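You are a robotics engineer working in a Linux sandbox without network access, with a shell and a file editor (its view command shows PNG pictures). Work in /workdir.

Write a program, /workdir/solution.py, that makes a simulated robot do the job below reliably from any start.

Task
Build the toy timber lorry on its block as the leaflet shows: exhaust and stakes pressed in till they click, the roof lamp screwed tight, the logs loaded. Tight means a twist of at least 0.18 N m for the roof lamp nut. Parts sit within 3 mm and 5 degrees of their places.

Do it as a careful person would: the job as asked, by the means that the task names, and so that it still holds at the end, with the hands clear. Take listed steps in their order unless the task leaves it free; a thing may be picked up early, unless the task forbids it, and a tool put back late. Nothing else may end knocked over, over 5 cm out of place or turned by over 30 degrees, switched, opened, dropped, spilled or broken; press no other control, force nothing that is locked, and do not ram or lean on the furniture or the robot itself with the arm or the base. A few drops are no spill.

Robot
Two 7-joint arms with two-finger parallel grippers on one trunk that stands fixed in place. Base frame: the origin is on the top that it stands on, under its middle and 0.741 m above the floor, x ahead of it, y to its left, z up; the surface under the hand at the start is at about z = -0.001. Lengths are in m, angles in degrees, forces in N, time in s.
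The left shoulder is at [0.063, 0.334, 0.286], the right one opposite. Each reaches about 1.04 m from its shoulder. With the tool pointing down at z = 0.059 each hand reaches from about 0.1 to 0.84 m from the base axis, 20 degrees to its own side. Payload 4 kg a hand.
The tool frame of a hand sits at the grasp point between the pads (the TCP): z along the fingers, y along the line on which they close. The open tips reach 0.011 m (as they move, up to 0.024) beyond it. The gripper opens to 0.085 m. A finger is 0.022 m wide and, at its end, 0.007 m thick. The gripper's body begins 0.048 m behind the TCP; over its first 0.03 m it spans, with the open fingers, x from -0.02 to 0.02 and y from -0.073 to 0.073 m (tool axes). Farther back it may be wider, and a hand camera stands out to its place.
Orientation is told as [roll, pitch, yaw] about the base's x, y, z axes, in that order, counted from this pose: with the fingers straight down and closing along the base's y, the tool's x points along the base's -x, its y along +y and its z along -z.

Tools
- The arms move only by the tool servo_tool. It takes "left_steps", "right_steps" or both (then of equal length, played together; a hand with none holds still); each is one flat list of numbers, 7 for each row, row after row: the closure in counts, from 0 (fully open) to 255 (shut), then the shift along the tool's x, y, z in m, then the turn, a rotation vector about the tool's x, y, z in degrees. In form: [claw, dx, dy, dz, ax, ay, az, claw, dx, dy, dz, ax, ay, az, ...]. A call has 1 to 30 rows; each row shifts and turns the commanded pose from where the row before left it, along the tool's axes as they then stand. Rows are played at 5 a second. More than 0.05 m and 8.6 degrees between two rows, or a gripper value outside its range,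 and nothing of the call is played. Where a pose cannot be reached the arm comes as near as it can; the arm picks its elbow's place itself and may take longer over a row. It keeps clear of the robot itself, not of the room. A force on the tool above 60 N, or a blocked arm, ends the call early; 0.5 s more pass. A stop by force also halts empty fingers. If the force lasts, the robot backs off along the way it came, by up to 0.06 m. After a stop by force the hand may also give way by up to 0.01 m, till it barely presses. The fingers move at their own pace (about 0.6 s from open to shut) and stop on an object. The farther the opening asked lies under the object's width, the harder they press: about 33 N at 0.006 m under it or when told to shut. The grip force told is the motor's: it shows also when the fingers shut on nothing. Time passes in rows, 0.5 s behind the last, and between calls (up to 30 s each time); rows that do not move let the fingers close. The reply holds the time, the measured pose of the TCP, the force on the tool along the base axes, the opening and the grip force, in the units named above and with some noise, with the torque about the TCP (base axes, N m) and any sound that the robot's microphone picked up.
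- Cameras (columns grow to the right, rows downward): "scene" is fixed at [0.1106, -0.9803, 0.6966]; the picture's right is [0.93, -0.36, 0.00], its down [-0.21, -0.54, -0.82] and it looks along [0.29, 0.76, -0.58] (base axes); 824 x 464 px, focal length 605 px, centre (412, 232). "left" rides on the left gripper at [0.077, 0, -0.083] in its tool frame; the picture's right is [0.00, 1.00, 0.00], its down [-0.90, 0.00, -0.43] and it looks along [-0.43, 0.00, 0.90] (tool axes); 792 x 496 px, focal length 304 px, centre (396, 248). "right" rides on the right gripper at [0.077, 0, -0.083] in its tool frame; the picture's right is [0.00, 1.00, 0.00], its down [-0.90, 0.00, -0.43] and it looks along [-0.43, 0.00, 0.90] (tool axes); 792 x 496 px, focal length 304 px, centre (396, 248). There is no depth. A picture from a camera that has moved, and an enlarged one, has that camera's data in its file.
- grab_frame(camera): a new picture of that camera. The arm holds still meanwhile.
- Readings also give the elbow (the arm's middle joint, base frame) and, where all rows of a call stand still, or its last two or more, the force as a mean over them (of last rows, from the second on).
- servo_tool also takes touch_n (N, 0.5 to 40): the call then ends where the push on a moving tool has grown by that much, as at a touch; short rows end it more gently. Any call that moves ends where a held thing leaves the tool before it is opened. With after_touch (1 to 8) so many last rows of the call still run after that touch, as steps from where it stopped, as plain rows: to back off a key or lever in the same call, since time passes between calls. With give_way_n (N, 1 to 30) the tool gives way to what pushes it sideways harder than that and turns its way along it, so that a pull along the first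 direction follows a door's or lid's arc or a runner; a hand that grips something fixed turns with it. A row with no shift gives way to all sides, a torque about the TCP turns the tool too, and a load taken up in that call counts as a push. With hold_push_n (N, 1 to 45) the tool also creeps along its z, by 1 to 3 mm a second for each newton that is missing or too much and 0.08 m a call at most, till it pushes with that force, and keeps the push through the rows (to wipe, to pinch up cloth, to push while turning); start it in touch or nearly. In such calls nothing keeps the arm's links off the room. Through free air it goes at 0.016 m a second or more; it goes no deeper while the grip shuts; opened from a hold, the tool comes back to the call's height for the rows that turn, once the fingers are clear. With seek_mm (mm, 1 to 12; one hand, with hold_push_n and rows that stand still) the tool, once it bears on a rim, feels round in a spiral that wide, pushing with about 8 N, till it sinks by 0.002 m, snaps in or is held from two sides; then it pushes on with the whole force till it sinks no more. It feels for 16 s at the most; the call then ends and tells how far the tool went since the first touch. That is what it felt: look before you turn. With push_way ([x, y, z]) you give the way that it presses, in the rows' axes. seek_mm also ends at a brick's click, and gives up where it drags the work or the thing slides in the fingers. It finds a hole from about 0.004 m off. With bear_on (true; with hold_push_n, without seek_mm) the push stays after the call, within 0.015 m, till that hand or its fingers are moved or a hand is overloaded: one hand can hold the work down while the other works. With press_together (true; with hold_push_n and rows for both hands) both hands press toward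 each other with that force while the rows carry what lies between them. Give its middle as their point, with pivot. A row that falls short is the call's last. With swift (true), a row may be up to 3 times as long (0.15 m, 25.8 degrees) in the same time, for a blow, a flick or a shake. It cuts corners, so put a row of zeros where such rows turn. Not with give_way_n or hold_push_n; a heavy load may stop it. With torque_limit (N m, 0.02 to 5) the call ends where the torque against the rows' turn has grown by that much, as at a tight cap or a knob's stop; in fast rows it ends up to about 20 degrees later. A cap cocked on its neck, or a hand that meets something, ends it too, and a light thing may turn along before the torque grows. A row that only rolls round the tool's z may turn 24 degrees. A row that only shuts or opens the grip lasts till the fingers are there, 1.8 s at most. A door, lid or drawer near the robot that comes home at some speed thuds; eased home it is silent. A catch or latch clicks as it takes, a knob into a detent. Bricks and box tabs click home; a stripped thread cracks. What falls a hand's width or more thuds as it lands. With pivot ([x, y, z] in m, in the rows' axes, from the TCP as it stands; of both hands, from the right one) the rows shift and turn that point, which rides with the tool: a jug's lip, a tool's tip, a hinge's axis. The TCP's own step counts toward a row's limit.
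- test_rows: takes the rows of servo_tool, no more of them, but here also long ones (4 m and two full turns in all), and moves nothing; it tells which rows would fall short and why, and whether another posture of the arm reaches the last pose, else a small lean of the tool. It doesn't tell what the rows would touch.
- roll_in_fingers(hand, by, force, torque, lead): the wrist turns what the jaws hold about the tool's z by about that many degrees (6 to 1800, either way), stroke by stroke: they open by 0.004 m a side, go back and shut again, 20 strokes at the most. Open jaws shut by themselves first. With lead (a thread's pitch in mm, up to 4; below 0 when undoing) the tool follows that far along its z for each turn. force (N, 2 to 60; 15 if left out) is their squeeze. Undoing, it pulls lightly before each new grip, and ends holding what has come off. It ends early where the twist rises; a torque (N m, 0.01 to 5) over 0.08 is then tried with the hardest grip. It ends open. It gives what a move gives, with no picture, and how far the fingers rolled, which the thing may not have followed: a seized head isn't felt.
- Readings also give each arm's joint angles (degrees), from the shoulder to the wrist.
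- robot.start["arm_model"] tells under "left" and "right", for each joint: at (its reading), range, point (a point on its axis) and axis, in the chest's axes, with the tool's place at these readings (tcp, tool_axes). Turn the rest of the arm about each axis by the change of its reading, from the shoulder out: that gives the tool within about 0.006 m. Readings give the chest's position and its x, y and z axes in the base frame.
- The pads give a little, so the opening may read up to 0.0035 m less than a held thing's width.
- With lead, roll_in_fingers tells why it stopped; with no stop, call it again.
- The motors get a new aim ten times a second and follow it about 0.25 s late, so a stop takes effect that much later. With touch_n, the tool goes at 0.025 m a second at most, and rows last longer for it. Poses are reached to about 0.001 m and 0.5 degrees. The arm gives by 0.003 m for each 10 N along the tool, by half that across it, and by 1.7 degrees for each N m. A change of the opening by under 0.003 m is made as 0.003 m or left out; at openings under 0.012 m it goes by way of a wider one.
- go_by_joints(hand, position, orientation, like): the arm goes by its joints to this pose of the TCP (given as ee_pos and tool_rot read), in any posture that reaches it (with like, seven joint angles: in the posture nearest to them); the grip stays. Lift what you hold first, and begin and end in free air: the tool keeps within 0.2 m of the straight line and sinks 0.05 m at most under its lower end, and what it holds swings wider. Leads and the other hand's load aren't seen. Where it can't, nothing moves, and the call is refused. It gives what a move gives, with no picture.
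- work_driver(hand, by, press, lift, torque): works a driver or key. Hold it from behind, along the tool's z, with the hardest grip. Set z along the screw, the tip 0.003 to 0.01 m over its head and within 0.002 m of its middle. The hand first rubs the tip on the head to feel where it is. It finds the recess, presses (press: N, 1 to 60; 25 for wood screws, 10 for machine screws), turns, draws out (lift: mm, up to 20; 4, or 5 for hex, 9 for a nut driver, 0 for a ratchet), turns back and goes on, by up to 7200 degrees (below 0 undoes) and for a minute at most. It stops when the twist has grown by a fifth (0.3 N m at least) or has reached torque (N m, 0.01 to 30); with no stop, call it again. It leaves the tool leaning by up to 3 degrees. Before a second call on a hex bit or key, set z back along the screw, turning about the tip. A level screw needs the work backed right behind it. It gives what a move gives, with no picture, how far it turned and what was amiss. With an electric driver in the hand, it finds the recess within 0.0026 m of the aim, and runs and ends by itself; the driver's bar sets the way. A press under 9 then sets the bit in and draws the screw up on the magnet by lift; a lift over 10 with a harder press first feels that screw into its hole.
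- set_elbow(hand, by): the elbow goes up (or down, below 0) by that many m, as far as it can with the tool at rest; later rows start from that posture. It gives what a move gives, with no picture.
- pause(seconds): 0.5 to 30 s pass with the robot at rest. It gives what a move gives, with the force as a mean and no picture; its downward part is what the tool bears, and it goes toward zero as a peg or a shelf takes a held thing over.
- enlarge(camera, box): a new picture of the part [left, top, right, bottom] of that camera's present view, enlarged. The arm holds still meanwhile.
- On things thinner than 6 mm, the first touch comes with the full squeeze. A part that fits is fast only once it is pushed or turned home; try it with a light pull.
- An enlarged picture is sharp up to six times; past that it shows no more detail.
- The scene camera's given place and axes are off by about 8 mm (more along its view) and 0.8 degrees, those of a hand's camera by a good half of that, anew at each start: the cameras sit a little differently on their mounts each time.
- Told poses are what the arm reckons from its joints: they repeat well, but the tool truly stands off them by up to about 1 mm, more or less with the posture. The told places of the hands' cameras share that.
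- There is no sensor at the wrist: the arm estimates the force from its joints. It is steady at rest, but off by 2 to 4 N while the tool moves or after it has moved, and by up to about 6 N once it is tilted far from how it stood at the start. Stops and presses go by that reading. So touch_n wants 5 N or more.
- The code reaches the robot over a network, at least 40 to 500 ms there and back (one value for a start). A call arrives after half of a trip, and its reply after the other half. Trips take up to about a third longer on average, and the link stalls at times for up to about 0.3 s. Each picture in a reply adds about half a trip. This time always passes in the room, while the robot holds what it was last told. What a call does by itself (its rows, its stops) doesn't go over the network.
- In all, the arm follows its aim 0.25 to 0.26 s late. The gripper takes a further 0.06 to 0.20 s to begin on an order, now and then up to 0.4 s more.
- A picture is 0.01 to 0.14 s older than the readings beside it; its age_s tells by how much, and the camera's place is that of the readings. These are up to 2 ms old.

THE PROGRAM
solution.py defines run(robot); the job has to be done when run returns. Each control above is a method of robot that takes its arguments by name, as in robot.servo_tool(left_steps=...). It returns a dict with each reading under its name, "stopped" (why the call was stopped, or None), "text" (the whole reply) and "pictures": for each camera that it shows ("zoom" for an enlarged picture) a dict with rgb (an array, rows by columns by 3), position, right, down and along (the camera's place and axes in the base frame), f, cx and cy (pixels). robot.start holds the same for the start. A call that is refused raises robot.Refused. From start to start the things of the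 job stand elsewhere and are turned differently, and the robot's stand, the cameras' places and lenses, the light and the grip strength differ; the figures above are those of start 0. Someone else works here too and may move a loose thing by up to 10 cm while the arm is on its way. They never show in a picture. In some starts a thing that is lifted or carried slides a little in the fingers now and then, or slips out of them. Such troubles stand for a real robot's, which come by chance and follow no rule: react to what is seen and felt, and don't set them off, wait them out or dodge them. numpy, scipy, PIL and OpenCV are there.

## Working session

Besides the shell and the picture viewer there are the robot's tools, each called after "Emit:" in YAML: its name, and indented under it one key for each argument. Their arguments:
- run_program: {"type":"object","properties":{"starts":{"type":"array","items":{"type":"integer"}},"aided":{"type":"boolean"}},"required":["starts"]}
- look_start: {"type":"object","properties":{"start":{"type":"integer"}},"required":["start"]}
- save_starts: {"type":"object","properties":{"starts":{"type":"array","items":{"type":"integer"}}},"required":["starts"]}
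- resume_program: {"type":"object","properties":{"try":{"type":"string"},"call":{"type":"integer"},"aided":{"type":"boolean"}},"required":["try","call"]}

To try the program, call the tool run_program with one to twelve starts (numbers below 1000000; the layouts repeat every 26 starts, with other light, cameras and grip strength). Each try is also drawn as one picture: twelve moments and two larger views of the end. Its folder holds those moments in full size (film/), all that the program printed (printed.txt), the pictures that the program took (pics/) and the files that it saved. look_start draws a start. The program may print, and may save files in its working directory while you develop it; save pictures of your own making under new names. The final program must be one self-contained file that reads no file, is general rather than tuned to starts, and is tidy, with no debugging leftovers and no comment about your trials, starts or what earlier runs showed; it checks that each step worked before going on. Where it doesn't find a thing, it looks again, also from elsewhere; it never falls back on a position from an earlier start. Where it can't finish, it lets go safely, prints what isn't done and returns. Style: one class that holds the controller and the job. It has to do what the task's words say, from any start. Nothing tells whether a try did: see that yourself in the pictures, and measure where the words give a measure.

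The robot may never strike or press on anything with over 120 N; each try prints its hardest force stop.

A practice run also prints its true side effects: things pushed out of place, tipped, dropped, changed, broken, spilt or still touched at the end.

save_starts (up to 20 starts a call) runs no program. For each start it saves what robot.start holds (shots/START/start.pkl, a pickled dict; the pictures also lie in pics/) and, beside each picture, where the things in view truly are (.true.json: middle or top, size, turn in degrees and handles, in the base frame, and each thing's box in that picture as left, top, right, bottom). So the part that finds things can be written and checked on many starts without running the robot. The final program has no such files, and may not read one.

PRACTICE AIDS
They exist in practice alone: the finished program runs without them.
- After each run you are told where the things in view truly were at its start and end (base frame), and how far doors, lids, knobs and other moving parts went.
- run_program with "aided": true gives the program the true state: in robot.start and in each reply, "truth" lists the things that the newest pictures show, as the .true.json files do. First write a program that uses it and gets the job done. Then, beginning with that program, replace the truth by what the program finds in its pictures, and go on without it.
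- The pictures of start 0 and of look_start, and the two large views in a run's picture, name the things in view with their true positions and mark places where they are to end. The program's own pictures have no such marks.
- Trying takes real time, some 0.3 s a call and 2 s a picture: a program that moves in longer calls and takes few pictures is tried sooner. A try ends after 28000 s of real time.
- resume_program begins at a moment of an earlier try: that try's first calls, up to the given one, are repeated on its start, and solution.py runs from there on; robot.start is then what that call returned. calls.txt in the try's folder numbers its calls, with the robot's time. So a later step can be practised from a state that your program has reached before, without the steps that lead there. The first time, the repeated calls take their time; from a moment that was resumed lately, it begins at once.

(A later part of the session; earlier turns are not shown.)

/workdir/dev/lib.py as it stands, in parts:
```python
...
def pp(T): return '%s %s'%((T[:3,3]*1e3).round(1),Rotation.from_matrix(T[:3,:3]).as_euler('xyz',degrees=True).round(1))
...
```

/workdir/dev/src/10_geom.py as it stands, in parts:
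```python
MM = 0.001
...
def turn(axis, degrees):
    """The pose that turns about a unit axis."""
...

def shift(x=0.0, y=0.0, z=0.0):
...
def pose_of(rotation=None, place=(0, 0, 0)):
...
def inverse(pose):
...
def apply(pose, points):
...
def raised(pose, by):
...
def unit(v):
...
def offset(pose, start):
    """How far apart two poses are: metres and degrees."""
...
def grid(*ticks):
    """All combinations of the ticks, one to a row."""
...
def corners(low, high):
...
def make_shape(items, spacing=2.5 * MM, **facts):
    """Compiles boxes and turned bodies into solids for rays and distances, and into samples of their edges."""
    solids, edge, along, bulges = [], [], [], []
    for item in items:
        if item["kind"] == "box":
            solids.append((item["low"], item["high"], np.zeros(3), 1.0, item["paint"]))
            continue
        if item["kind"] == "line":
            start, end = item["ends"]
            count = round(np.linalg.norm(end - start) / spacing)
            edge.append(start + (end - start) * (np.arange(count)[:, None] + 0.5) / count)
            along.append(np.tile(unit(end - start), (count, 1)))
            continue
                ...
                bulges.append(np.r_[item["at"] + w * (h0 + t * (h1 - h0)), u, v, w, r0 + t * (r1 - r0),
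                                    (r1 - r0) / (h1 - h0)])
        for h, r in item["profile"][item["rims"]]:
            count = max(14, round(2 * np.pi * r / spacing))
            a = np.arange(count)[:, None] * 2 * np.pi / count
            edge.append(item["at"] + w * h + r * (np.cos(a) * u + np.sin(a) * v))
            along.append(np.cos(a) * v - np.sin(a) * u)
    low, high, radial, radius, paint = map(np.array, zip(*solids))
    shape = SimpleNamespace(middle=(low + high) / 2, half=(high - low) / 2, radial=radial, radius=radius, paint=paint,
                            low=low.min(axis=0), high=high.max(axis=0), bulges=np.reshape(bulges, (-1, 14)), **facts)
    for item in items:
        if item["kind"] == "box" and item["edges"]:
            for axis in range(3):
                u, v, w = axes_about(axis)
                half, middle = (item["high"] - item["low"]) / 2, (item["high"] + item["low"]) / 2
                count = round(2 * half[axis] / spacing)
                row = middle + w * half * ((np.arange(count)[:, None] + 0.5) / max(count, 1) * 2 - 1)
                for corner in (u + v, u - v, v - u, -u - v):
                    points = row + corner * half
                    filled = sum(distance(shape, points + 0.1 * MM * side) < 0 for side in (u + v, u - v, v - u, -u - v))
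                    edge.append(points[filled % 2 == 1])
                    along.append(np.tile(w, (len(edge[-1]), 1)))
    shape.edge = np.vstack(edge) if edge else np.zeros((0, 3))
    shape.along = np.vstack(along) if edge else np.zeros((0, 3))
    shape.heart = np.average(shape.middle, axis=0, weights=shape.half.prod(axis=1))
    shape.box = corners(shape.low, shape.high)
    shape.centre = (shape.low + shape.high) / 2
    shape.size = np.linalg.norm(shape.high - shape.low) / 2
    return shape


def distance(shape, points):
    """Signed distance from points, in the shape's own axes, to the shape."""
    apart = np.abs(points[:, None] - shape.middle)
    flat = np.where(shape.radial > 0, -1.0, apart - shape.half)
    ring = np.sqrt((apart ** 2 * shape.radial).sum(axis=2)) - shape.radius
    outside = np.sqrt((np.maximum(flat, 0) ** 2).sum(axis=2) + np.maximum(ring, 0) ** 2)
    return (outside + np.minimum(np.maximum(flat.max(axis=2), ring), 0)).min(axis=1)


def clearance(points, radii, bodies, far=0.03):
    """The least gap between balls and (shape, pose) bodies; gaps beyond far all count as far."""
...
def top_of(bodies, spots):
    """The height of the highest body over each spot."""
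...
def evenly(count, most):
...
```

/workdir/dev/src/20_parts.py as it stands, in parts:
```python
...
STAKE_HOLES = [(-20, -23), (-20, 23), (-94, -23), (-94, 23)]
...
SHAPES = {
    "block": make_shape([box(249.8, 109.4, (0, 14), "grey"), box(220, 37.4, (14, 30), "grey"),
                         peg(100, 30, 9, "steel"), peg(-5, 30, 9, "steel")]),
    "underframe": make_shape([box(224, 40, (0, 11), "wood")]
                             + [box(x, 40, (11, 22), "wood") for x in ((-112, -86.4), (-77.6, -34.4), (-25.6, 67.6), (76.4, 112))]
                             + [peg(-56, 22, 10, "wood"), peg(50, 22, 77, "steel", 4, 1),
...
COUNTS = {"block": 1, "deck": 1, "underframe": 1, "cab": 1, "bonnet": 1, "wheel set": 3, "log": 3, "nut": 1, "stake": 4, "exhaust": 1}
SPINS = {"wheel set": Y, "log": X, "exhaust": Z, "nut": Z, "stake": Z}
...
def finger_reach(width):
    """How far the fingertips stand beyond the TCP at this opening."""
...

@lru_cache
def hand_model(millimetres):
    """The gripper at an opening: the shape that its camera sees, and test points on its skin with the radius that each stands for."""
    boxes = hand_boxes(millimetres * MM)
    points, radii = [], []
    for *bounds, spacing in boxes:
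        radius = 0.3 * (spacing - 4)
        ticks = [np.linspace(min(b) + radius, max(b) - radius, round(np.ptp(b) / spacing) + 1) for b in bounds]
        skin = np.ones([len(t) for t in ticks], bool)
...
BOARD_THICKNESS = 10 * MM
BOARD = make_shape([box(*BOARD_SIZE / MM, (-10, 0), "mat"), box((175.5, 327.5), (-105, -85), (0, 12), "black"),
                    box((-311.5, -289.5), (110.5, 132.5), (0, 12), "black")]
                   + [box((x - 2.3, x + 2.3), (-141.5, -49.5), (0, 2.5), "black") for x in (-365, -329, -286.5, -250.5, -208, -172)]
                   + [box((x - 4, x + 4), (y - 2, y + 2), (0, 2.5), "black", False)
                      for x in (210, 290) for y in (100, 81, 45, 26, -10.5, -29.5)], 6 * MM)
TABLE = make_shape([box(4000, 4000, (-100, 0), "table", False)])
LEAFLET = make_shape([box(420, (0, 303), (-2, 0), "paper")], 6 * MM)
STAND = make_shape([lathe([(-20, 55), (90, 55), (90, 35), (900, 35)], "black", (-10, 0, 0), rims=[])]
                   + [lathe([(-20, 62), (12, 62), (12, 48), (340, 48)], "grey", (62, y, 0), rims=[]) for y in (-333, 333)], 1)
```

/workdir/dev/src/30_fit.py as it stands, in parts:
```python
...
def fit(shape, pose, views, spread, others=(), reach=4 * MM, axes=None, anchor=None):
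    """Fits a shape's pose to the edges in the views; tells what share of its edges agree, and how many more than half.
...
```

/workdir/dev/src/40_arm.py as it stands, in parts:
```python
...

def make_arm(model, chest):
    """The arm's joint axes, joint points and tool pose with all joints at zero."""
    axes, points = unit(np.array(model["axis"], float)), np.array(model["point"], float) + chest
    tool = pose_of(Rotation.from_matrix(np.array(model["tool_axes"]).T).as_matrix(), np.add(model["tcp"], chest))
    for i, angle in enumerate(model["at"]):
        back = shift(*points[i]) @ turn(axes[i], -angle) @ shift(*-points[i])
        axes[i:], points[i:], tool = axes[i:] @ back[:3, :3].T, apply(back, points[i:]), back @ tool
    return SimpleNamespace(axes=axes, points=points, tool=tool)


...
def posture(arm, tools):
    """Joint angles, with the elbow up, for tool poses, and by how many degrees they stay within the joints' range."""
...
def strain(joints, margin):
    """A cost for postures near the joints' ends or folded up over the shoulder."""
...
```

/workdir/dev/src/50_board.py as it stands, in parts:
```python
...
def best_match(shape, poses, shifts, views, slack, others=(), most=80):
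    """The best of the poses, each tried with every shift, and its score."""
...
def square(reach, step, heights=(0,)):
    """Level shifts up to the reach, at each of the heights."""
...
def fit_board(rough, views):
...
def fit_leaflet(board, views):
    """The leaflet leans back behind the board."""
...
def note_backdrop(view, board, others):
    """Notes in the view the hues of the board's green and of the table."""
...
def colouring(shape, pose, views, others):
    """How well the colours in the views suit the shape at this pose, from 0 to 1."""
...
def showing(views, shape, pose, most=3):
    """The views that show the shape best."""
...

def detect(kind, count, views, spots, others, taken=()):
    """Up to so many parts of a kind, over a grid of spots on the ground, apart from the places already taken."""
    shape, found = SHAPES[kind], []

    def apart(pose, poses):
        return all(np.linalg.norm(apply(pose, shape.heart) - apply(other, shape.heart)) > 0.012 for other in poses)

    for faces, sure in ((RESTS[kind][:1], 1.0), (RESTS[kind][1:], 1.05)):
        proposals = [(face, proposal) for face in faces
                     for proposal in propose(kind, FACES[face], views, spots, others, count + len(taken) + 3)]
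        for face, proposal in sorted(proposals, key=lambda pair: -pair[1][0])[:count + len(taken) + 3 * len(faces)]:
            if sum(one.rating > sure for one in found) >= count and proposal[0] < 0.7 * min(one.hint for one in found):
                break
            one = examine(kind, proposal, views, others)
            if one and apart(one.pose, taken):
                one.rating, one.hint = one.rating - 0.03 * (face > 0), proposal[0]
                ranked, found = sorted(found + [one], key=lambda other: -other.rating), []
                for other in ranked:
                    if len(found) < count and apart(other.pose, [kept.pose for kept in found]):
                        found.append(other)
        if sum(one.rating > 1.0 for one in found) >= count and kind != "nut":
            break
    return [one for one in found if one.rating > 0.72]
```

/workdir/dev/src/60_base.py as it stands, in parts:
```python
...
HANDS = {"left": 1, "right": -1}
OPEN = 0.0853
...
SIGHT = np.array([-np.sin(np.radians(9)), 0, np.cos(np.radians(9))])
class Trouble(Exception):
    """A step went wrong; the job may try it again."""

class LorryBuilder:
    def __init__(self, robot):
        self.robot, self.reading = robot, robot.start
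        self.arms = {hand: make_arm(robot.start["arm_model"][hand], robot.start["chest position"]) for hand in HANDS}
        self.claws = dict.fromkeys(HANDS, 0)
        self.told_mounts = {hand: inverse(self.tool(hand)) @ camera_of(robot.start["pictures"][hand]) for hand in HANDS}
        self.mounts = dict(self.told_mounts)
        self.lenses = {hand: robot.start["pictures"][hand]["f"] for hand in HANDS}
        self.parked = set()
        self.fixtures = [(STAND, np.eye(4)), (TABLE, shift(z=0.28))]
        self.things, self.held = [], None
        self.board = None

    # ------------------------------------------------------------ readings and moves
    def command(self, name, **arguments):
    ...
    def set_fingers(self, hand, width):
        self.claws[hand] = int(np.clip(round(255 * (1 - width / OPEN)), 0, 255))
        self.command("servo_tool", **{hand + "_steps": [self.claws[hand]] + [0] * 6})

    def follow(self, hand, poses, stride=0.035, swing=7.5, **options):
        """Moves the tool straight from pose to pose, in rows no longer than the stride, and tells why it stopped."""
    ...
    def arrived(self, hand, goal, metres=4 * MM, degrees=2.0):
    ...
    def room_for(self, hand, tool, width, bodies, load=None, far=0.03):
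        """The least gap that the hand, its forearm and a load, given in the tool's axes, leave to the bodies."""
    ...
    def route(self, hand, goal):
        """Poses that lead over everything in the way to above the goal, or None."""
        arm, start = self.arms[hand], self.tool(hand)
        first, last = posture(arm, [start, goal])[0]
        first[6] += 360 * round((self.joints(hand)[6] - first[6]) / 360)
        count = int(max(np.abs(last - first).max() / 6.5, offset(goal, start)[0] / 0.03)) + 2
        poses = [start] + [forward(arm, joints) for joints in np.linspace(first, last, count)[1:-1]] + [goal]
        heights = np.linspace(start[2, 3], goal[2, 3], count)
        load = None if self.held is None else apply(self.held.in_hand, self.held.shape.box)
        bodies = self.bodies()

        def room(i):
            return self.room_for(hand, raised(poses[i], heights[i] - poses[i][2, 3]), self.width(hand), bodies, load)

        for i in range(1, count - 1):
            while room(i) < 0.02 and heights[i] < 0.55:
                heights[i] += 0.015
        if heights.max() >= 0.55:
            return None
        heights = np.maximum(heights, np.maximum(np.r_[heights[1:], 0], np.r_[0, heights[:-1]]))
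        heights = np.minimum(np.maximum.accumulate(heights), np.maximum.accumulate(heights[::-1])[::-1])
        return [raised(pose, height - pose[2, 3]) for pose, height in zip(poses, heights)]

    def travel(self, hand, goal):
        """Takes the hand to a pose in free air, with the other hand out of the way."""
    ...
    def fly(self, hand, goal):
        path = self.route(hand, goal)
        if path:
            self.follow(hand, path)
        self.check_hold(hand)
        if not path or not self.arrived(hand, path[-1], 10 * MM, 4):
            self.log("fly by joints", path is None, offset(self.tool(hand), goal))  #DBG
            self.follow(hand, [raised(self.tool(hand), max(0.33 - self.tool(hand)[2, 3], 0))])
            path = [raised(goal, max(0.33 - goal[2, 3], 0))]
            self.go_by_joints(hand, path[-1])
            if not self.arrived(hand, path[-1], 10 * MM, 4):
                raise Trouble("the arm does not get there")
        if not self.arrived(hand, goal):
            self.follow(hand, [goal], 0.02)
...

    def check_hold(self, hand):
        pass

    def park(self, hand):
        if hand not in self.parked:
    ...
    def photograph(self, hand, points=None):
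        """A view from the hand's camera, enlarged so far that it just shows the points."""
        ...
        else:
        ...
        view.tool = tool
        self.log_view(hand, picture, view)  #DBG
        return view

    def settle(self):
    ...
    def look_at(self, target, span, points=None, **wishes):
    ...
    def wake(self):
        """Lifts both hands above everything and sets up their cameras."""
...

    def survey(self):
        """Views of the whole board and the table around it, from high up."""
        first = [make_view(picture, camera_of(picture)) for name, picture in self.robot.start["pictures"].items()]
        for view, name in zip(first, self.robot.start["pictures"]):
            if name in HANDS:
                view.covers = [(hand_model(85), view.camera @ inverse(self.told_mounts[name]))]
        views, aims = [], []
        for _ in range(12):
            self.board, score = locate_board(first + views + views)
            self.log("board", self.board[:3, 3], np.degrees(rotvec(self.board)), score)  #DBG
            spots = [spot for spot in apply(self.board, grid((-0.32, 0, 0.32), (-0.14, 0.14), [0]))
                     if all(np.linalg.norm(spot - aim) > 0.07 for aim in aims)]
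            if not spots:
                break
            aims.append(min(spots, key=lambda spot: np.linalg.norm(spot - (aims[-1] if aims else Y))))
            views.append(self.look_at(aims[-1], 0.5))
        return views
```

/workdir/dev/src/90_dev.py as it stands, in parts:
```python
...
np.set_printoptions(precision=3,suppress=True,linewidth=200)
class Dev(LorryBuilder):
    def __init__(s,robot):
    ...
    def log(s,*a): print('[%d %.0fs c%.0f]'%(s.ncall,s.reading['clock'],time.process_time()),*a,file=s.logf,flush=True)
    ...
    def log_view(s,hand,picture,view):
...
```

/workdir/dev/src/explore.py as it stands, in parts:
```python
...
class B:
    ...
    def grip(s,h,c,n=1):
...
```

```bash
cd /workdir/dev
cat > src/55_grips.py <<'EOF'


# ---------------------------------------------------------------- grips and steps

# Where a part can be pinched: the point between the pads, the closing line, the width there, how far the fingertips
# may reach beyond the point (best first) and a cost. Lengths are in mm.
PINCHES = {
    "underframe": [((5, 0, 11), Y, 40, (6, 2), 0), ((-10, 0, 11), Y, 40, (6, 2), 0.7)],
    "wheel set": [((0, 37.85, 15), Y, 13.3, (5.5, 3.5), 0), ((0, 37.85, 0), X, 46, (4,), 6)],
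    "deck": [((x, 0, 6), Y, 58, (3.5, 1.5), cost) for x, cost in ((16, 0), (21, 0.3), (11, 0.3))],
    "exhaust": [((0, 0, 38), Y, 14, (9, 2.5), 0)],
    "bonnet": [((0, 0, 14), Y, 43.9, (5, 1, -3), 0), ((0.5, 0, 14), X, 44.9, (5, 1, -3), 2), ((0, 0, 13.9), Z, 27.8, (5, -3), 2)],
    "cab": [((0, 0, 32), Y, 57.2, (4, -3), 0), ((0, 0, 32), X, 53.3, (4, -3), 2), ((0, 0, 27), Z, 54, (3, -4), 2)],
    "nut": [((0, 0, 7.5), Y, 30, (5, 3), 0), ((0, 0, 10), Y, 30, (3,), 1)],
    "stake": [((0, 0, 33), Y, 12, (9, 2.5), 0)],
    "log": [((x, 0, 0), Y, 16.3, (5.3, 3), cost) for x, cost in ((0, 0), (-12, 1), (12, 1))],
}

# The leaflet's steps: the part, the part that takes it, its place on the block, and how deep it goes in (mm).
STEPS = ([("underframe", "block", (0, 0, 30), 9)] + [("wheel set", "underframe", (x, 0, 45), 14) for x in (72, -30, -82)]
         + [("deck", "underframe", (0, 0, 52), 77), ("exhaust", "deck", (9, -19, 54), 10), ("bonnet", "deck", (96, 0, 64), 9),
            ("cab", "deck", (45.5, 0, 64), 65), ("nut", "cab", (50, 0, 118), 11)]
         + [("stake", "deck", (x, y, 54), 10) for x, y in STAKE_HOLES]
         + [("log", "deck", place, 40) for place in ((-57, -8.4, 72.2), (-57, 8.4, 72.2), (-57, 0, 86.2))])
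ORIGINS = {"block": (0, 0, 0), **{kind: place for kind, _, place, _ in STEPS}}
SOCKETS = {"stake": [shift(x * MM, -0.095, 2 * MM) for x in (185.5, 229.5, 273.5, 317.5)],
           "exhaust": [shift(-0.3005, 0.1215, 2 * MM)]}


@lru_cache
def grips_of(kind):
    """The tool poses, in a part's own axes, at which it can be held, with their widths and costs."""
    grips = []
    for point, closing, width, reaches, cost in PINCHES[kind]:
        ahead = -X if closing is Z else -Z
        straight = pose_of(np.c_[np.cross(closing, ahead), closing, ahead], np.array(point) * MM)
        for tilt, flip, rank, aside in grid(range(0, 360, 15), (0, 180), range(len(reaches)), (0, -8, 8)):
            if aside == 0 or tilt % 90:
                pose = straight @ turn(Y, tilt) @ turn(Z, flip) @ shift(aside * MM, 0, reaches[rank] * MM - finger_reach(width * MM))
                grips.append((pose, width * MM, cost + 0.6 * rank + 1.5 * (aside != 0) + 0.4 * (tilt != 0)))
    return SimpleNamespace(**dict(zip(("poses", "widths", "costs"), map(np.array, zip(*grips)))))


@lru_cache
def symmetries(kind):
    """The turns that leave a part as it is."""
    spins = [turn(SPINS[kind], angle) for angle in range(0, 360, 10)] if kind in SPINS else [np.eye(4)]
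    return np.array(spins + [spin @ turn(Z, 180) for spin in spins if kind in ("wheel set", "log")])


def levelled(kind, pose):
    """The same pose of a round part, spun so that one of its own axes lies level."""
    if kind not in SPINS or abs(pose[2, :3] @ SPINS[kind]) > 0.999:
        return pose
    across = X if SPINS[kind] is Y else Y
    second = np.cross(SPINS[kind], across)
    return pose @ turn(SPINS[kind], np.degrees(np.arctan2(-pose[2, :3] @ across, pose[2, :3] @ second)))


def look_alikes(kind, pose):
    """The poses that a part's outline alone does not tell from this one."""
    centre = shift(*SHAPES[kind].centre)
    if kind == "nut":
        turns = [np.eye(4), turn(Y, 180), turn(X, 180)]
    elif kind in ("bonnet", "cab"):
        turns = [turn(np.eye(3)[np.abs(pose[2, :3]).argmax()], angle) for angle in (0, 90, 180, 270)]
        turns = turns if abs(pose[2, 2]) > 0.7 else [np.eye(4), turn(X, 90), turn(X, 180), turn(X, 270), turn(Z, 90),
                                                     turn(Z, 180), turn(Z, 270), turn(Y, 180)]
    else:
        turns = [np.eye(4)] + [turn(Z, 180)] * (kind not in SPINS)
    return [pose @ centre @ one @ inverse(centre) for one in turns]


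def merged(placed):
    """One shape made of (shape, place) pairs."""
    whole = SimpleNamespace(**{name: np.concatenate([getattr(shape, name) for shape, _ in placed])
                               for name in ("half", "radial", "radius", "paint", "along")})
    whole.middle, whole.edge = (np.vstack([getattr(shape, name) + place for shape, place in placed]) for name in ("middle", "edge"))
    whole.bulges = np.vstack([shape.bulges + np.r_[place, np.zeros(11)] for shape, place in placed])
    return with_bounds(whole)
EOF
python - <<'EOF'
p='/workdir/dev/src/10_geom.py';s=open(p).read()
a=s.index("    shape = SimpleNamespace(middle=");b=s.index("    for item in items:\n        if item[\"kind\"] == \"box\" and")
s=s[:a]+'''    shape = SimpleNamespace(middle=(low + high) / 2, half=(high - low) / 2, radial=radial, radius=radius, paint=paint,
                            bulges=np.reshape(bulges, (-1, 14)), **facts)
'''+s[b:]
a=s.index("    shape.heart =");b=s.index("def distance(")
s=s[:a]+'''    return with_bounds(shape)


def with_bounds(shape):
    shape.low, shape.high = (shape.middle - shape.half).min(axis=0), (shape.middle + shape.half).max(axis=0)
    shape.box, shape.centre = corners(shape.low, shape.high), (shape.low + shape.high) / 2
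    shape.size = np.linalg.norm(shape.high - shape.low) / 2
    shape.heart = np.average(shape.middle, axis=0, weights=shape.half.prod(axis=1))
    return shape


'''+s[b:]
open(p,'w').write(s)

p='/workdir/dev/src/50_board.py';s=open(p).read()
s=s.replace('''def detect(kind, count, views, spots, others, taken=()):
    """Up to so many parts of a kind, over a grid of spots on the ground, apart from the places already taken."""''','''def detect(kind, count, views, spots, others, taken=(), hints=()):
    """Up to so many parts of a kind, at the hinted poses or over a grid of spots, apart from the poses already taken."""''')
s=s.replace('''    for faces, sure in''','''    for pose in hints:
        one = fit(shape, pose, showing(views, shape, pose) or views[:1], [3 * MM, 3 * MM, 0.3 * MM, 0.3, 0.3, 1], others)
        one.rating, one.hint = one.share + 0.5 * min(colouring(shape, one.pose, views, others), 0.5), 1
        if one.rating > 0.9 and apart(one.pose, taken) and len(found) < count:
            found.append(one)
    if len(found) == count:
        return found
    for faces, sure in''')
open(p,'w').write(s)

p='/workdir/dev/src/60_base.py';s=open(p).read()
s=s.replace('''    def check_hold(self, hand):
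        pass

''','')
s=s.replace('''        self.board = None
''','''        self.board, self.floor, self.avoided = None, [], []
''')
s=s.replace('''        self.log_view(hand, picture, view)  #DBG
''','''        if self.floor:
            note_backdrop(view, self.board, self.fixtures[:2])
        self.log_view(hand, picture, view)  #DBG
''')
s=s.replace("    def survey(self):\n","    def overview(self):\n")
s+='''
    def survey(self):
        """Finds the board, the leaflet and all the parts."""
        views = self.overview()
        board = fit_board(self.board, views)
        leaflet = fit_leaflet(board.pose, views)
        self.log("board", pp(board.pose), board.share, "leaflet", pp(inverse(board.pose) @ leaflet.pose), leaflet.share)  #DBG
        if board.share < 0.55:
            raise Trouble("the parts board is not to be seen")
        self.board = board.pose
        self.floor = [(BOARD, self.board), (TABLE, raised(self.board, -BOARD_THICKNESS))]
        self.fixtures = [(STAND, np.eye(4)), (LEAFLET, leaflet.pose)] + self.floor
        for view in views:
            note_backdrop(view, self.board, self.fixtures[:2])
        for kind in COUNTS:
            self.discover(kind, views, self.ground(apply(self.board, corners((-0.62, -0.42, 0), (0.55, 0.45, 0)))))

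    # ------------------------------------------------------------ keeping track of the parts

    def of_kind(self, kind):
        return [thing for thing in self.things if thing.kind == kind]

    def screens(self, *without):
        """The bodies that can hide something from a camera."""
        return [body for body in self.bodies(*without) if body[0] is not TABLE]

    def ground(self, around, cell=3 * MM):
        """A grid of spots on the table and the board that spans the given points."""
        xs, ys = (np.arange(low, high, cell) for low, high in zip(around.min(axis=0)[:2], around.max(axis=0)))
        spots = grid(xs, ys, [0.0])
        spots[:, 2] = np.minimum(top_of(self.floor, spots), self.board[2, 3])
        return spots.reshape(len(xs), len(ys), 3)

    def discover(self, kind, views, spots):
        """Adds the parts of a kind that are missing, as far as the views show them."""
        known = [thing.pose for thing in self.of_kind(kind)]
        if len(known) < COUNTS[kind]:
            hints = [self.board @ socket for socket in SOCKETS.get(kind, [])]
            for one in detect(kind, COUNTS[kind] - len(known), views, spots, self.screens(), known, hints):
                self.things.append(SimpleNamespace(kind=kind, shape=SHAPES[kind], pose=one.pose, placed=False, clear=False))
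                self.log("found", kind, pp(one.pose), "%.2f %.2f" % (one.share, one.rating), self.error(self.things[-1]))  #DBG

    def forget(self, thing):
        self.things = [other for other in self.things if other is not thing]

    def search(self, kind, near):
        """Looks for a missing part: about the given point first, then farther and farther around it."""
        count = len(self.of_kind(kind))
        ring = [turn(Z, angle)[:3, 0] for angle in (0, 90, 180, 270)]
        aims = [(near, 0.36, -Z), (near, 0.36, unit(0.5 * Y - Z)), (near, 0.36, unit(-0.5 * Y - Z))]
        aims += [(near + 0.2 * way, 0.42, -Z) for way in ring]
        aims += [(spot, 0.5, -Z) for spot in apply(self.board, grid((-0.42, -0.14, 0.14, 0.42), (-0.24, 0.16), [0]))]
        views = []
        for aim, span, way in aims:
            aim = np.r_[aim[:2], self.board[2, 3]]
            try:
                views.append(self.look_at(aim, span, way=way))
            except Trouble:
                continue
            self.discover(kind, views[-3:], self.ground(aim + corners(-0.6 * span * np.ones(3), 0.6 * span * np.ones(3))))
            if len(self.of_kind(kind)) > count:
                return
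        raise Trouble(f"the {kind} is nowhere to be seen")

    def repose(self, thing, pose):
        """The pose in which a loose part would stand in its socket or rest on level ground, if it does."""
        for socket in SOCKETS.get(thing.kind, []):
            if offset(pose, self.board @ socket)[0] < 8 * MM and pose[2, 2] > 0.95:
                return shift(*pose[:2, 3], (self.board @ socket)[2, 3])
        pose = levelled(thing.kind, pose)
        up = np.abs(pose[2, :3]).argmax()
        axis = np.cross(pose[:3, up] * np.sign(pose[2, up]), Z)
        heart = apply(pose, thing.shape.heart)
        pose = shift(*heart) @ turn(unit(axis), np.degrees(np.arcsin(np.linalg.norm(axis)))) @ shift(*-heart) @ pose
        body = apply(pose, grid(*np.linspace(thing.shape.low, thing.shape.high, 14).T))
        under = top_of(self.bodies(thing), body)
        return raised(pose, under.max() - body[:, 2].min()) if np.ptp(under) < MM else None

    def refit(self, thing, views, reach=0.012):
        """Fits a loose part anew to close views and notes whether they settle which way round it lies."""
        shape, others, fits = thing.shape, self.screens(thing), []
        heart = apply(thing.pose, shape.heart)
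        poses = [shift(*heart) @ turn(Z, angle * min(0.1 / shape.size, 4)) @ shift(*-heart) @ thing.pose for angle in range(-2, 3)]
        start = best_match(shape, poses, square(reach, 1.5 * MM, (-4 * MM, 0, 4 * MM)), views, 2 * MM, others)[0]
        start = fit(shape, start, views, [6 * MM] * 3 + [10] * 3, others, 3 * MM).pose
        for pose in [start] if thing.clear else look_alikes(thing.kind, levelled(thing.kind, start)):
            found = fit(shape, pose, views, [6 * MM] * 3 + [10] * 3, others, 2 * MM)
            resting_pose = self.repose(thing, found.pose)
            if resting_pose is not None:
                level = fit(shape, resting_pose, views, [6 * MM, 6 * MM, 0.3 * MM, 0.02, 0.02, 10], others, 2 * MM)
                found = level if level.share > found.share - 0.06 else found
            fits.append(found)
        fits.sort(key=lambda found: -found.support)
        best, colour = fits[0], colouring(shape, fits[0].pose, views, others)
        self.log("refit", thing.kind, pp(best.pose), "share %.2f colour %.2f" % (best.share, colour), [round(f.support) for f in fits], self.error(thing, best.pose))  #DBG
        if best.share + 0.5 * min(colour, 0.5) < 0.72:
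            return False
        thing.pose = levelled(thing.kind, best.pose)
        rivals = [found for found in fits[1:] if thing.kind != "nut" or found.pose[:3, 2] @ best.pose[:3, 2] < 0]
        thing.clear = thing.clear or not rivals or best.support - rivals[0].support > (4 if thing.kind == "nut" else 9)
        return True

    def around(self, thing, margin=0.02):
        return apply(thing.pose, corners(thing.shape.low - margin, thing.shape.high + margin))

    def lose(self, thing, near):
        self.forget(thing)
        self.search(thing.kind, near)

    def inspect(self, thing):
        """Looks at a part from several sides, until it is plain which way round it lies."""
        views = []
        for turns in (35, 200, 110, 290):
            way = unit(-Z - 0.65 * unit(apply(thing.pose @ turn(Z, turns), X) * (1, 1, 0) - thing.pose[:3, 3] * (1, 1, 0)))
            views.append(self.look_at(apply(thing.pose, thing.shape.heart), max(0.22, 2.6 * thing.shape.size),
                                      self.around(thing), way=way))
            if not self.refit(thing, views):
                self.lose(thing, thing.pose[:3, 3])
                raise Trouble(f"the {thing.kind} is not where it was")
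            if thing.clear and len(views) > 1:
                return
        thing.clear = True
'''
open(p,'w').write(s)
EOF
cat > src/70_job.py <<'EOF'

    # ------------------------------------------------------------ choosing a grip

    def stances(self, hand, tools, lift, upright):
        """A first cost for each of an array of tool poses: infinite where the arm cannot hold it or lift from it."""
        lean = np.degrees(np.arccos(np.clip(-tools[..., 2, 2], -1, 1)))
        slope = np.degrees(np.arcsin(np.clip(np.abs(tools[..., 2, 1]), 0, 1)))
        cost, possible = np.full(lean.shape, np.inf), (lean < 62) & (slope < 36)
        if possible.any():
            joints, margin = posture(self.arms[hand], [tools[possible], raised(tools[possible], lift)])
            cost[possible] = np.where(margin.min(axis=0) > 4, strain(joints, margin).max(axis=0), np.inf)
        for other, pose in self.avoided:
            if other == hand:
                cost[(np.abs(tools[..., :3, 3] - pose[:3, 3]).max(axis=-1) < 0.02)
                     & (np.abs(tools[..., :3, :3] - pose[:3, :3]).max(axis=(-1, -2)) < 0.25)] = np.inf
        return cost + lean / 15 * upright + slope / 5

    def crowding(self, hand, tool, width, opening, bodies):
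        """A cost for how little room the hand has on its way to a tool pose; infinite where it would touch."""
        gap = self.room_for(hand, tool, width, bodies, far=6 * MM)
        for lift in (0, 0.012, 0.03, 0.06, 0.1):
            if gap > 0.8 * MM:
                gap = min(gap, self.room_for(hand, backed(tool, lift), opening, bodies, far=6 * MM))
        return 0.1 * (6 - gap / MM) ** 2 if gap > 0.8 * MM else np.inf

    def best_stance(self, hand, tools, costs, width, plays, bodies, limit):
        """The cheapest of the tool poses, room included: its cost, its index and the opening for the fingers."""
        best = (limit, None, None)
        for i in np.argsort(costs)[:40]:
            for rank, play in enumerate(plays):
                if costs[i] + rank * 0.7 < best[0]:
                    cost = costs[i] + rank * 0.7 + self.crowding(hand, tools[i], width, min(width + play, OPEN), bodies)
                    if cost < best[0]:
                        best = (cost, i, min(width + play, OPEN))
        return best

    def plan(self, thing, goals, extra=0.0, lift=0.04, upright=1.0, hands=HANDS):
        """The best hand and grip to take a part up and put it at one of the goal poses, or None."""
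        grips, bodies = grips_of(thing.kind), self.bodies(thing)
        starts = thing.pose @ symmetries(thing.kind)
        picks, puts = starts @ grips.poses[:, None], goals @ grips.poses[:, None]
        options = []
        for hand in hands:
            pick_costs = self.stances(hand, picks, 0.07, 1.0)
            useful = np.flatnonzero(np.isfinite(pick_costs).any(axis=1))
            put_costs = self.stances(hand, puts[useful], lift, upright) + extra
            for g, costs in zip(useful, put_costs):
                own = grips.costs[g] + 0.3 * (hand in self.parked)
                options.append((own + pick_costs[g].min() + costs.min(), own, hand, g, pick_costs[g], costs))
        best = SimpleNamespace(cost=1000.0)
        for count, (least, own, hand, g, pick_costs, put_costs) in enumerate(sorted(options, key=lambda option: option[0])):
            if least > best.cost - 0.05 or count > (60 if best.cost < 1000 else 400):
                break
            width, model = grips.widths[g], hand_model(round(grips.widths[g] / MM) + 7)
            if clearance(apply(grips.poses[g], model.points), model.radii, [(thing.shape, np.eye(4))]) < 2.4 * MM:
                continue
            pick, i, opening = self.best_stance(hand, picks[g], pick_costs, width, (0.014, 7 * MM), bodies,
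                                                best.cost - own - put_costs.min())
            if i is not None:
                put, j, _ = self.best_stance(hand, puts[g], put_costs, width, (6 * MM,), bodies, best.cost - own - pick)
                if j is not None:
                    best = SimpleNamespace(cost=own + pick + put, hand=hand, grip=grips.poses[g], width=width, opening=opening,
                                           tool=picks[g, i], goal=goals[j])
        self.log("plan", thing.kind, *([best.hand, "%.1f" % best.cost, "grip", pp(best.grip), "pick", pp(best.tool), "put", pp(best.goal @ best.grip), round(best.opening / MM)] if best.cost < 1000 else ["NONE"]))  #DBG
        return best if best.cost < 1000 else None

    # ------------------------------------------------------------ taking a part up

    def go_to(self, hand, tool):
        """Travels to a pose that the plan needs; where the arm cannot, later plans keep away from it."""
        try:
            self.travel(hand, tool)
        except Unreached:
            self.avoided.append((hand, tool))
            raise

    def free(self, hand, tool, room=0.012):
        load = None if self.held is None else apply(self.held.in_hand, skin_of(self.held.kind))
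        return posture(self.arms[hand], tool)[1] > 4 and self.room_for(hand, tool, self.width(hand), self.bodies(), load) > room

    def hover_over(self, thing, hand, tool):
        """A pose over the grip from which the hand's camera sees the part."""
        top = apply(thing.pose, thing.shape.box)[:, 2].max()
        for height in (0.045, 0.03, 0.015):
            hover = backed(tool, max(min(top, tool[2, 3] + 0.04) + height + finger_reach(self.width(hand)) - tool[2, 3], 0.04))
            if posture(self.arms[hand], hover)[1] > 4:
                break
        return hover

    def side_view(self, thing, hand, tool):
        """A view of a part from beside the line of the grip, with the hand turned as for the grip."""
        heart, span = apply(thing.pose, thing.shape.heart), max(0.21, 2.6 * thing.shape.size)
        poses = [pose_of(tool[:3, :3], heart - tool[:3, :3] @ (far * span * unit(SIGHT + (x, y, 0)) + self.mounts[hand][:3, 3]))
                 for far in (1, 1.3) for x, y in ((0, 0.4), (0, -0.4), (0.2, 0), (-0.25, 0.4), (-0.25, -0.4))]
        for pose in poses:
            if self.free(hand, pose, 0.02):
                self.travel(hand, pose)
                self.settle()
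                return self.photograph(hand, self.around(thing))
        return self.look_at(heart, span, self.around(thing), hands=[hand])

    def take(self, thing, choose):
        """Looks closely at a part, grips it as the chooser plans and lifts it."""
        plan = choose(HANDS)
        if plan is None:
            return None
        hand = plan.hand
        self.set_fingers(hand, plan.opening)
        views = [self.side_view(thing, hand, plan.tool)]
        seen = self.refit(thing, views)
        if seen and not thing.clear and thing.kind == "bonnet":
            self.inspect(thing)
        for _ in range(3):
            if not seen:
                self.lose(thing, thing.pose[:3, 3])
                raise Trouble(f"the {thing.kind} is not where it was")
            plan = choose([hand])
            if plan is None:
                return None
            hover = self.hover_over(thing, hand, plan.tool)
            if len(views) > 1 and self.arrived(hand, hover, 0.02, 12):
                break
            self.go_to(hand, hover)
            self.settle()
            views = [views[0], self.photograph(hand, self.around(thing))]
            seen = self.refit(thing, views, 6 * MM)
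            if seen and not thing.clear:
                self.inspect(thing)
        if abs(self.width(hand) - plan.opening) > 2 * MM:
            self.set_fingers(hand, plan.opening)
        self.follow(hand, [backed(plan.tool, 0.035)], 0.012, 4)
        self.follow(hand, [backed(plan.tool, 0.03)])
        stopped = self.follow(hand, [plan.tool], 4 * MM, touch_n=10)
        if not self.arrived(hand, plan.tool, 2.5 * MM):
            if not stopped:
                self.avoided.append((hand, plan.tool))
            self.follow(hand, [backed(self.tool(hand), 0.06)], 0.015)
            raise Trouble(f"the fingers do not get down to the {thing.kind}")
        self.set_fingers(hand, 0)
        self.log("gripped", thing.kind, "width %.1f of %.1f" % (self.width(hand) / MM, plan.width / MM), "off", pp(inverse(plan.tool) @ self.tool(hand)), self.reading[hand + "_grip_force"])  #DBG
        if not -5 * MM < self.width(hand) - plan.width < 2.5 * MM:
            self.set_fingers(hand, plan.opening)
            self.follow(hand, [backed(self.tool(hand), 0.06)], 0.015)
            raise Trouble(f"the fingers have not got the {thing.kind}")
        missed = inverse(self.tool(hand)) @ plan.tool
        thing.in_hand, thing.width, thing.hand = shift(missed[0, 3], 0, missed[2, 3]) @ inverse(plan.grip), plan.width, hand
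        self.held = thing
        self.follow(hand, [raised(self.tool(hand), 0.015)], 5 * MM)
        self.follow(hand, [raised(self.tool(hand), 0.03)], 0.015)
        self.check_hold(hand)
        return plan

    def check_hold(self, hand):
        """Notices a part that has slipped out of the fingers, and looks for it."""
        thing = self.held
        if thing and thing.hand == hand and self.width(hand) < thing.width - 6 * MM:
            self.held, near = None, self.tool(hand)[:3, 3]
            self.log("DROPPED", thing.kind, near)  #DBG
            self.follow(hand, [raised(self.tool(hand), 0.05)], 0.015)
            self.set_fingers(hand, 0.06)
            self.lose(thing, near)
            raise Trouble(f"the {thing.kind} slipped out")

    def fit_in_hand(self, view):
        """Fits the held part to a view and notes how it lies in the hand."""
        thing, tool = self.held, view.tool
        pose = tool @ thing.in_hand
        found = fit(thing.shape, pose, [view], [2 * MM, 0.3 * MM, 2 * MM, 1, 4, 1], reach=2 * MM, axes=tool)
        if found.share < 0.7:
            poses = [tool @ turn(Y, angle) @ thing.in_hand for angle in np.arange(-12, 13) * min(0.15 / thing.shape.size, 3)]
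            shifts = grid(np.arange(-12, 13) * MM, [0], np.arange(-8, 17, 2) * MM) @ tool[:3, :3].T
            start = best_match(thing.shape, poses, shifts, [view], 1.2 * MM)[0]
            found = max(found, fit(thing.shape, start, [view], [4 * MM, 0.3 * MM, 4 * MM, 1, 6, 1], reach=2 * MM, axes=tool),
                        key=lambda one: one.share)
        self.log("in hand", thing.kind, pp(inverse(tool) @ found.pose @ inverse(thing.in_hand)), "%.2f" % found.share)  #DBG
        if found.share > 0.45:
            thing.in_hand = inverse(tool) @ found.pose
        return found.share > 0.45

    def let_go(self, hand, rise=0.07):
        thing, self.held = self.held, None
        thing.pose = self.tool(hand) @ thing.in_hand
        self.set_fingers(hand, thing.width + 6 * MM)
        self.follow(hand, [backed(self.tool(hand), 0.03)], 8 * MM)
        self.follow(hand, [raised(self.tool(hand), rise - 0.03)], 0.02)

    # ------------------------------------------------------------ putting a part on the lorry

    def seat(self, step):
        """Where the step's part belongs, going by the part that takes it."""
        _, host, place, _ = step
        return self.of_kind(host)[0].pose @ shift(*np.subtract(place, ORIGINS[host]) * MM)

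    def fit_lorry(self, views, host):
        """Fits the block with what is built on it, and then the part that takes the next one."""
        built = [thing for thing in self.things if thing.placed]
        block, rigid = self.of_kind("block")[0], [thing for thing in built if thing.kind not in SPINS]
        whole = merged([(thing.shape, np.array(ORIGINS[thing.kind]) * MM) for thing in rigid])
        others, level = self.screens(*rigid), [5 * MM, 5 * MM, 0.5 * MM, 0.1, 0.1, 3]
        found = fit(whole, block.pose, views, level, others, 3 * MM)
        if found.share < 0.7:
            poses = [block.pose @ turn(Z, angle) for angle in range(-8, 9)]
            start = best_match(whole, poses, square(0.03, 2 * MM), views, 2 * MM, others, 150)[0]
            found = max(found, fit(whole, start, views, level, others, 3 * MM), key=lambda one: one.share)
        self.log("lorry", pp(inverse(block.pose) @ found.pose), "%.2f" % found.share)  #DBG
        if found.share < 0.5:
            return False
        moved = found.pose @ inverse(block.pose)
        for thing in built:
            thing.pose = moved @ thing.pose
        host = self.of_kind(host)[0]
        if len(rigid) > 1:
            found = fit(host.shape, block.pose @ shift(*np.array(ORIGINS[host.kind]) * MM), views,
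                        [0.4 * MM, 0.4 * MM, 0.1 * MM, 0.05, 0.05, 0.3], self.screens(host), MM)
            self.log("host", host.kind, pp(inverse(block.pose) @ found.pose), "%.2f" % found.share)  #DBG
            host.pose = found.pose
        return True

    def held_view(self, hand, seat):
        """A view of the held part together with its seat."""
        self.settle()
        self.check_hold(hand)
        thing = self.held
        view = self.photograph(hand, np.r_[apply(self.tool(hand) @ thing.in_hand, corners(thing.shape.low - 0.012, thing.shape.high + 0.012)),
                                           apply(seat, corners((-0.045, -0.04, 0), (0.045, 0.04, 0.01)))])
        if not self.fit_in_hand(view):
            raise Trouble(f"the {thing.kind} is not to be seen in the hand")
        view.covers.append((thing.shape, view.tool @ thing.in_hand))
        return view

    def line_up(self, hand, step, spin):
        """Brings the held part over its seat by sight, and tells the tool pose that seats it."""
        thing, above, views = self.held, step[3] * MM + 0.012, []
        hover = raised(self.seat(step) @ spin @ inverse(thing.in_hand), above)
        asides = [raised(shift(*(hover[:3, :2] @ way) * (1, 1, 0)) @ hover, up) for up in (0.015, 0.05)
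                  for way in ((-0.03, 0.06), (-0.03, -0.06), (0, 0.06), (0, -0.06), (-0.06, 0))]
        for pose in [pose for pose in asides if self.free(hand, pose)][:1]:
            self.go_to(hand, pose)
            views.append(self.held_view(hand, self.seat(step)))
            if not self.fit_lorry(views, step[1]):
                raise Trouble("the block is not where it was")
        for _ in range(3):
            self.go_to(hand, raised(self.seat(step) @ spin @ inverse(thing.in_hand), above))
            views = views[:1] + [self.held_view(hand, self.seat(step))]
            if not self.fit_lorry(views, step[1]):
                raise Trouble("the block is not where it was")
            tool = self.seat(step) @ spin @ inverse(thing.in_hand)
            if self.arrived(hand, raised(tool, above), 4 * MM, 3):
                break
        return tool

    def lower(self, hand, tool, depth):
        """Lowers the tool to a pose until it bears, and tells how far above that pose it has stopped."""
        for _ in range(2):
            self.follow(hand, [raised(tool, depth + 4 * MM)], 4 * MM, 2)
        self.log("  over", pp(inverse(raised(tool, depth + 4 * MM)) @ self.tool(hand)), self.reading[hand + "_contact_force"])  #DBG
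        self.follow(hand, [raised(tool, -2.5 * MM)], 1.5 * MM if depth < 0.02 else 2.5 * MM, touch_n=8)
        self.check_hold(hand)
        self.log("  down", pp(inverse(tool) @ self.tool(hand)), self.reading[hand + "_contact_force"], self.reading[hand + "_ft_torque"])  #DBG
        return self.tool(hand)[2, 3] - tool[2, 3]

    def press(self, hand):
        for force in (15, 30, 45):
            self.command("servo_tool", **{hand + "_steps": [self.claws[hand], 0, 0, 0, 0, 0, 0] * 8}, hold_push_n=force)
            self.log("  press", force, pp(self.tool(hand)), self.reading[hand + "_contact_force"], self.reading["text"])  #DBG
            if "click" in self.reading["text"]:
                return True
        return False

    def mount(self, step):
        kind, _, _, depth = step
        thing = min((thing for thing in self.of_kind(kind) if not thing.placed),
                    key=lambda thing: offset(thing.pose, self.seat(step))[0])
        drops = np.array([0, 6, 10, 13, 16] if kind == "log" else [0]) * MM

        def choose(hands):
            goals = np.concatenate([raised(self.seat(step), drop) @ symmetries(kind) for drop in drops])
            return self.plan(thing, goals, np.repeat(drops / MM / 3, len(symmetries(kind))), depth * MM + 0.02,
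                             {"nut": 1000, "stake": 2, "exhaust": 2}.get(kind, 1), hands)

        plan = self.take(thing, choose)
        if plan is None:
            raise Trouble("no plan")
        hand, spin = plan.hand, inverse(self.seat(step)) @ plan.goal
        for _ in range(3):
            tool = self.line_up(hand, step, spin)
            short = self.lower(hand, tool, depth * MM)
            if short < (7 * MM if kind in ("stake", "exhaust") else 12 * MM if kind == "nut" else 2.5 * MM):
                break
            self.follow(hand, [raised(tool, depth * MM + 0.012)], 6 * MM)
        if kind in ("stake", "exhaust"):
            self.press(hand)
        if kind == "nut":
            for _ in range(3):
                reply = self.command("roll_in_fingers", hand=hand, by=1800, force=20, torque=0.3, lead=1.5)
                self.log(reply["text"])  #DBG
                if reply["stopped"]:
                    break
        self.let_go(hand)
        thing.placed = True
        self.settle()
        view = self.photograph(hand, self.around(thing, 0.03))
        found = fit(thing.shape, self.seat(step), [view], [2 * MM] * 3 + [3] * 3, self.screens(thing), 3 * MM)
        self.log("PLACED", kind, pp(inverse(self.seat(step)) @ found.pose), "%.2f" % found.share)  #DBG
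        thing.pose = self.seat(step)

    def build(self):
        self.wake()
        self.survey()
        block = self.of_kind("block")[0]
        self.inspect(block)
        block.placed = True
        for step in STEPS:
            for _ in range(3):
                try:
                    self.log("=== STEP", step)  #DBG
                    self.mount(step)
                    break
                except Trouble as trouble:
                    self.log("TROUBLE", trouble)  #DBG
                    if self.held:
                        return
            else:
                return
        for hand in HANDS:
            self.park(hand)
EOF
python - <<'EOF'
p='/workdir/dev/src/40_arm.py';s=open(p).read()
s=s.replace('''def make_arm(''','''def backed(tool, by):
    """The tool drawn back as nearly upward as it can go without sweeping the pads across what lies between them."""
    return shift(*by * unit(Z - tool[:3, 1] * tool[2, 1])) @ tool


def make_arm(''')
open(p,'w').write(s)
p='/workdir/dev/src/55_grips.py';s=open(p).read()
s=s.replace('''def levelled(''','''@lru_cache
def skin_of(kind):
    """Points that outline a part."""
    shape = SHAPES[kind]
    return np.r_[shape.edge[evenly(len(shape.edge), 150)], shape.bulges[::4, :3]]


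def levelled(''')
open(p,'w').write(s)
p='/workdir/dev/src/60_base.py';s=open(p).read()
s=s.replace("self.held.shape.box","skin_of(self.held.kind)").replace('raise Trouble("the arm does not get there")','raise Unreached("the arm does not get there")')
s=s.replace('''class LorryBuilder:''','''class Unreached(Trouble):
    """The arm could not take up a pose."""


class LorryBuilder:''')
open(p,'w').write(s)
p='/workdir/dev/src/90_dev.py';s=open(p).read()
s=s.replace("class Dev(","""def pp(T): return '(%s | %s)'%(' '.join('%.1f'%x for x in T[:3,3]*1e3),' '.join('%.1f'%x for x in Rotation.from_matrix(T[:3,:3]).as_euler('xyz',degrees=True)))
import warnings;warnings.filterwarnings('ignore',message='Gimbal')
NAMES={'building block':'block','lorry underframe':'underframe','lorry wheel set':'wheel set','lorry deck':'deck','lorry bonnet':'bonnet','lorry cab':'cab','roof lamp nut':'nut','exhaust stack':'exhaust','yellow log stake':'stake','toy log':'log'}
class Dev(""")
s+='''    def error(s,thing,pose=None):
        pose=thing.pose if pose is None else pose;c=apply(pose,thing.shape.centre)
        T=[t for t in s.truth.values() if NAMES.get(t['name'])==thing.kind]
        if not T: return ''
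        t=min(T,key=lambda t:np.linalg.norm(c-t['centre']))
        return 'err %s yaw %.0f tilt %s'%(((c-t['centre'])*1e3).round(1),(np.degrees(np.arctan2(pose[1,0],pose[0,0]))-t['yaw'])%360-180,t['tilt'])
'''
open(p,'w').write(s)
EOF
cat > src/main.py <<'EOF'

def run(robot):
    b=Dev(robot)
    try: b.build()
    except Exception:
        import traceback;b.log(traceback.format_exc());print('CRASH')
    finally: pickle.dump(list(b.truth.values()),open('truth.pkl','wb'))
EOF
./build.sh main
```

```text
1614 solution.py
```

Emit:
run_program:
  starts: [2]
  aided: true

```text
start 2: the program ran to its end; ended at 573 s after 332 calls; force stops 0; side effects: none; picture: runs/012_start2/film.png
truly, at the start (base frame, m): building block middle [0.329, -0.007, 0.023], turned -92.0 degrees; lorry underframe middle [0.434, -0.012, 0.053], turned 82.0 degrees; lorry wheel set middle [0.371, 0.177, 0.027], turned -50.0 degrees; lorry wheel set middle [0.412, 0.382, 0.027], turned -86.0 degrees; lorry wheel set middle [0.208, 0.341, 0.027], turned -174.0 degrees; lorry deck middle [0.222, -0.004, 0.014], turned -92.0 degrees; lorry bonnet middle [0.161, 0.169, 0.013], turned 12.0 degrees; lorry cab middle [0.476, 0.216, 0.031], turned -73.0 degrees; toy log middle [0.379, -0.381, 0.012], turned -33.0 degrees; toy log middle [0.122, -0.049, 0.002], turned 52.0 degrees; toy log middle [0.499, -0.291, 0.012], turned -130.0 degrees; roof lamp nut middle [0.267, 0.382, 0.016], turned -30.0 degrees; yellow log stake middle [0.244, -0.189, 0.031], turned -92.0 degrees; yellow log stake middle [0.243, -0.233, 0.031], turned -92.0 degrees; yellow log stake middle [0.242, -0.277, 0.031], turned -92.0 degrees; yellow log stake middle [0.24, -0.321, 0.031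], turned -92.0 degrees
truly, at the end (base frame, m): building block middle [0.329, -0.007, 0.023], turned -92.0 degrees; lorry underframe middle [0.329, -0.007, 0.083], turned -92.0 degrees; lorry wheel set middle [0.331, 0.066, 0.049], turned -92.0 degrees; lorry wheel set middle [0.326, -0.089, 0.049], turned -92.0 degrees; lorry wheel set middle [0.327, -0.037, 0.049], turned -92.0 degrees; lorry deck middle [0.329, -0.007, 0.066], turned -92.0 degrees; lorry bonnet middle [0.332, 0.089, 0.082], turned 88.0 degrees; lorry cab middle [0.476, 0.216, 0.031], turned -73.0 degrees; toy log middle [0.379, -0.381, 0.012], turned -33.0 degrees; toy log middle [0.122, -0.049, 0.002], turned 52.0 degrees; toy log middle [0.499, -0.291, 0.012], turned -130.0 degrees; roof lamp nut middle [0.267, 0.382, 0.016], turned -30.0 degrees; yellow log stake middle [0.244, -0.189, 0.031], turned -92.0 degrees; yellow log stake middle [0.243, -0.233, 0.031], turned -92.0 degrees; yellow log stake middle [0.242, -0.277, 0.031], turned -92.0 degrees; yellow log stake middle [0.24, -0.321, 0.031], turned -92.0 degrees
CRASH
```

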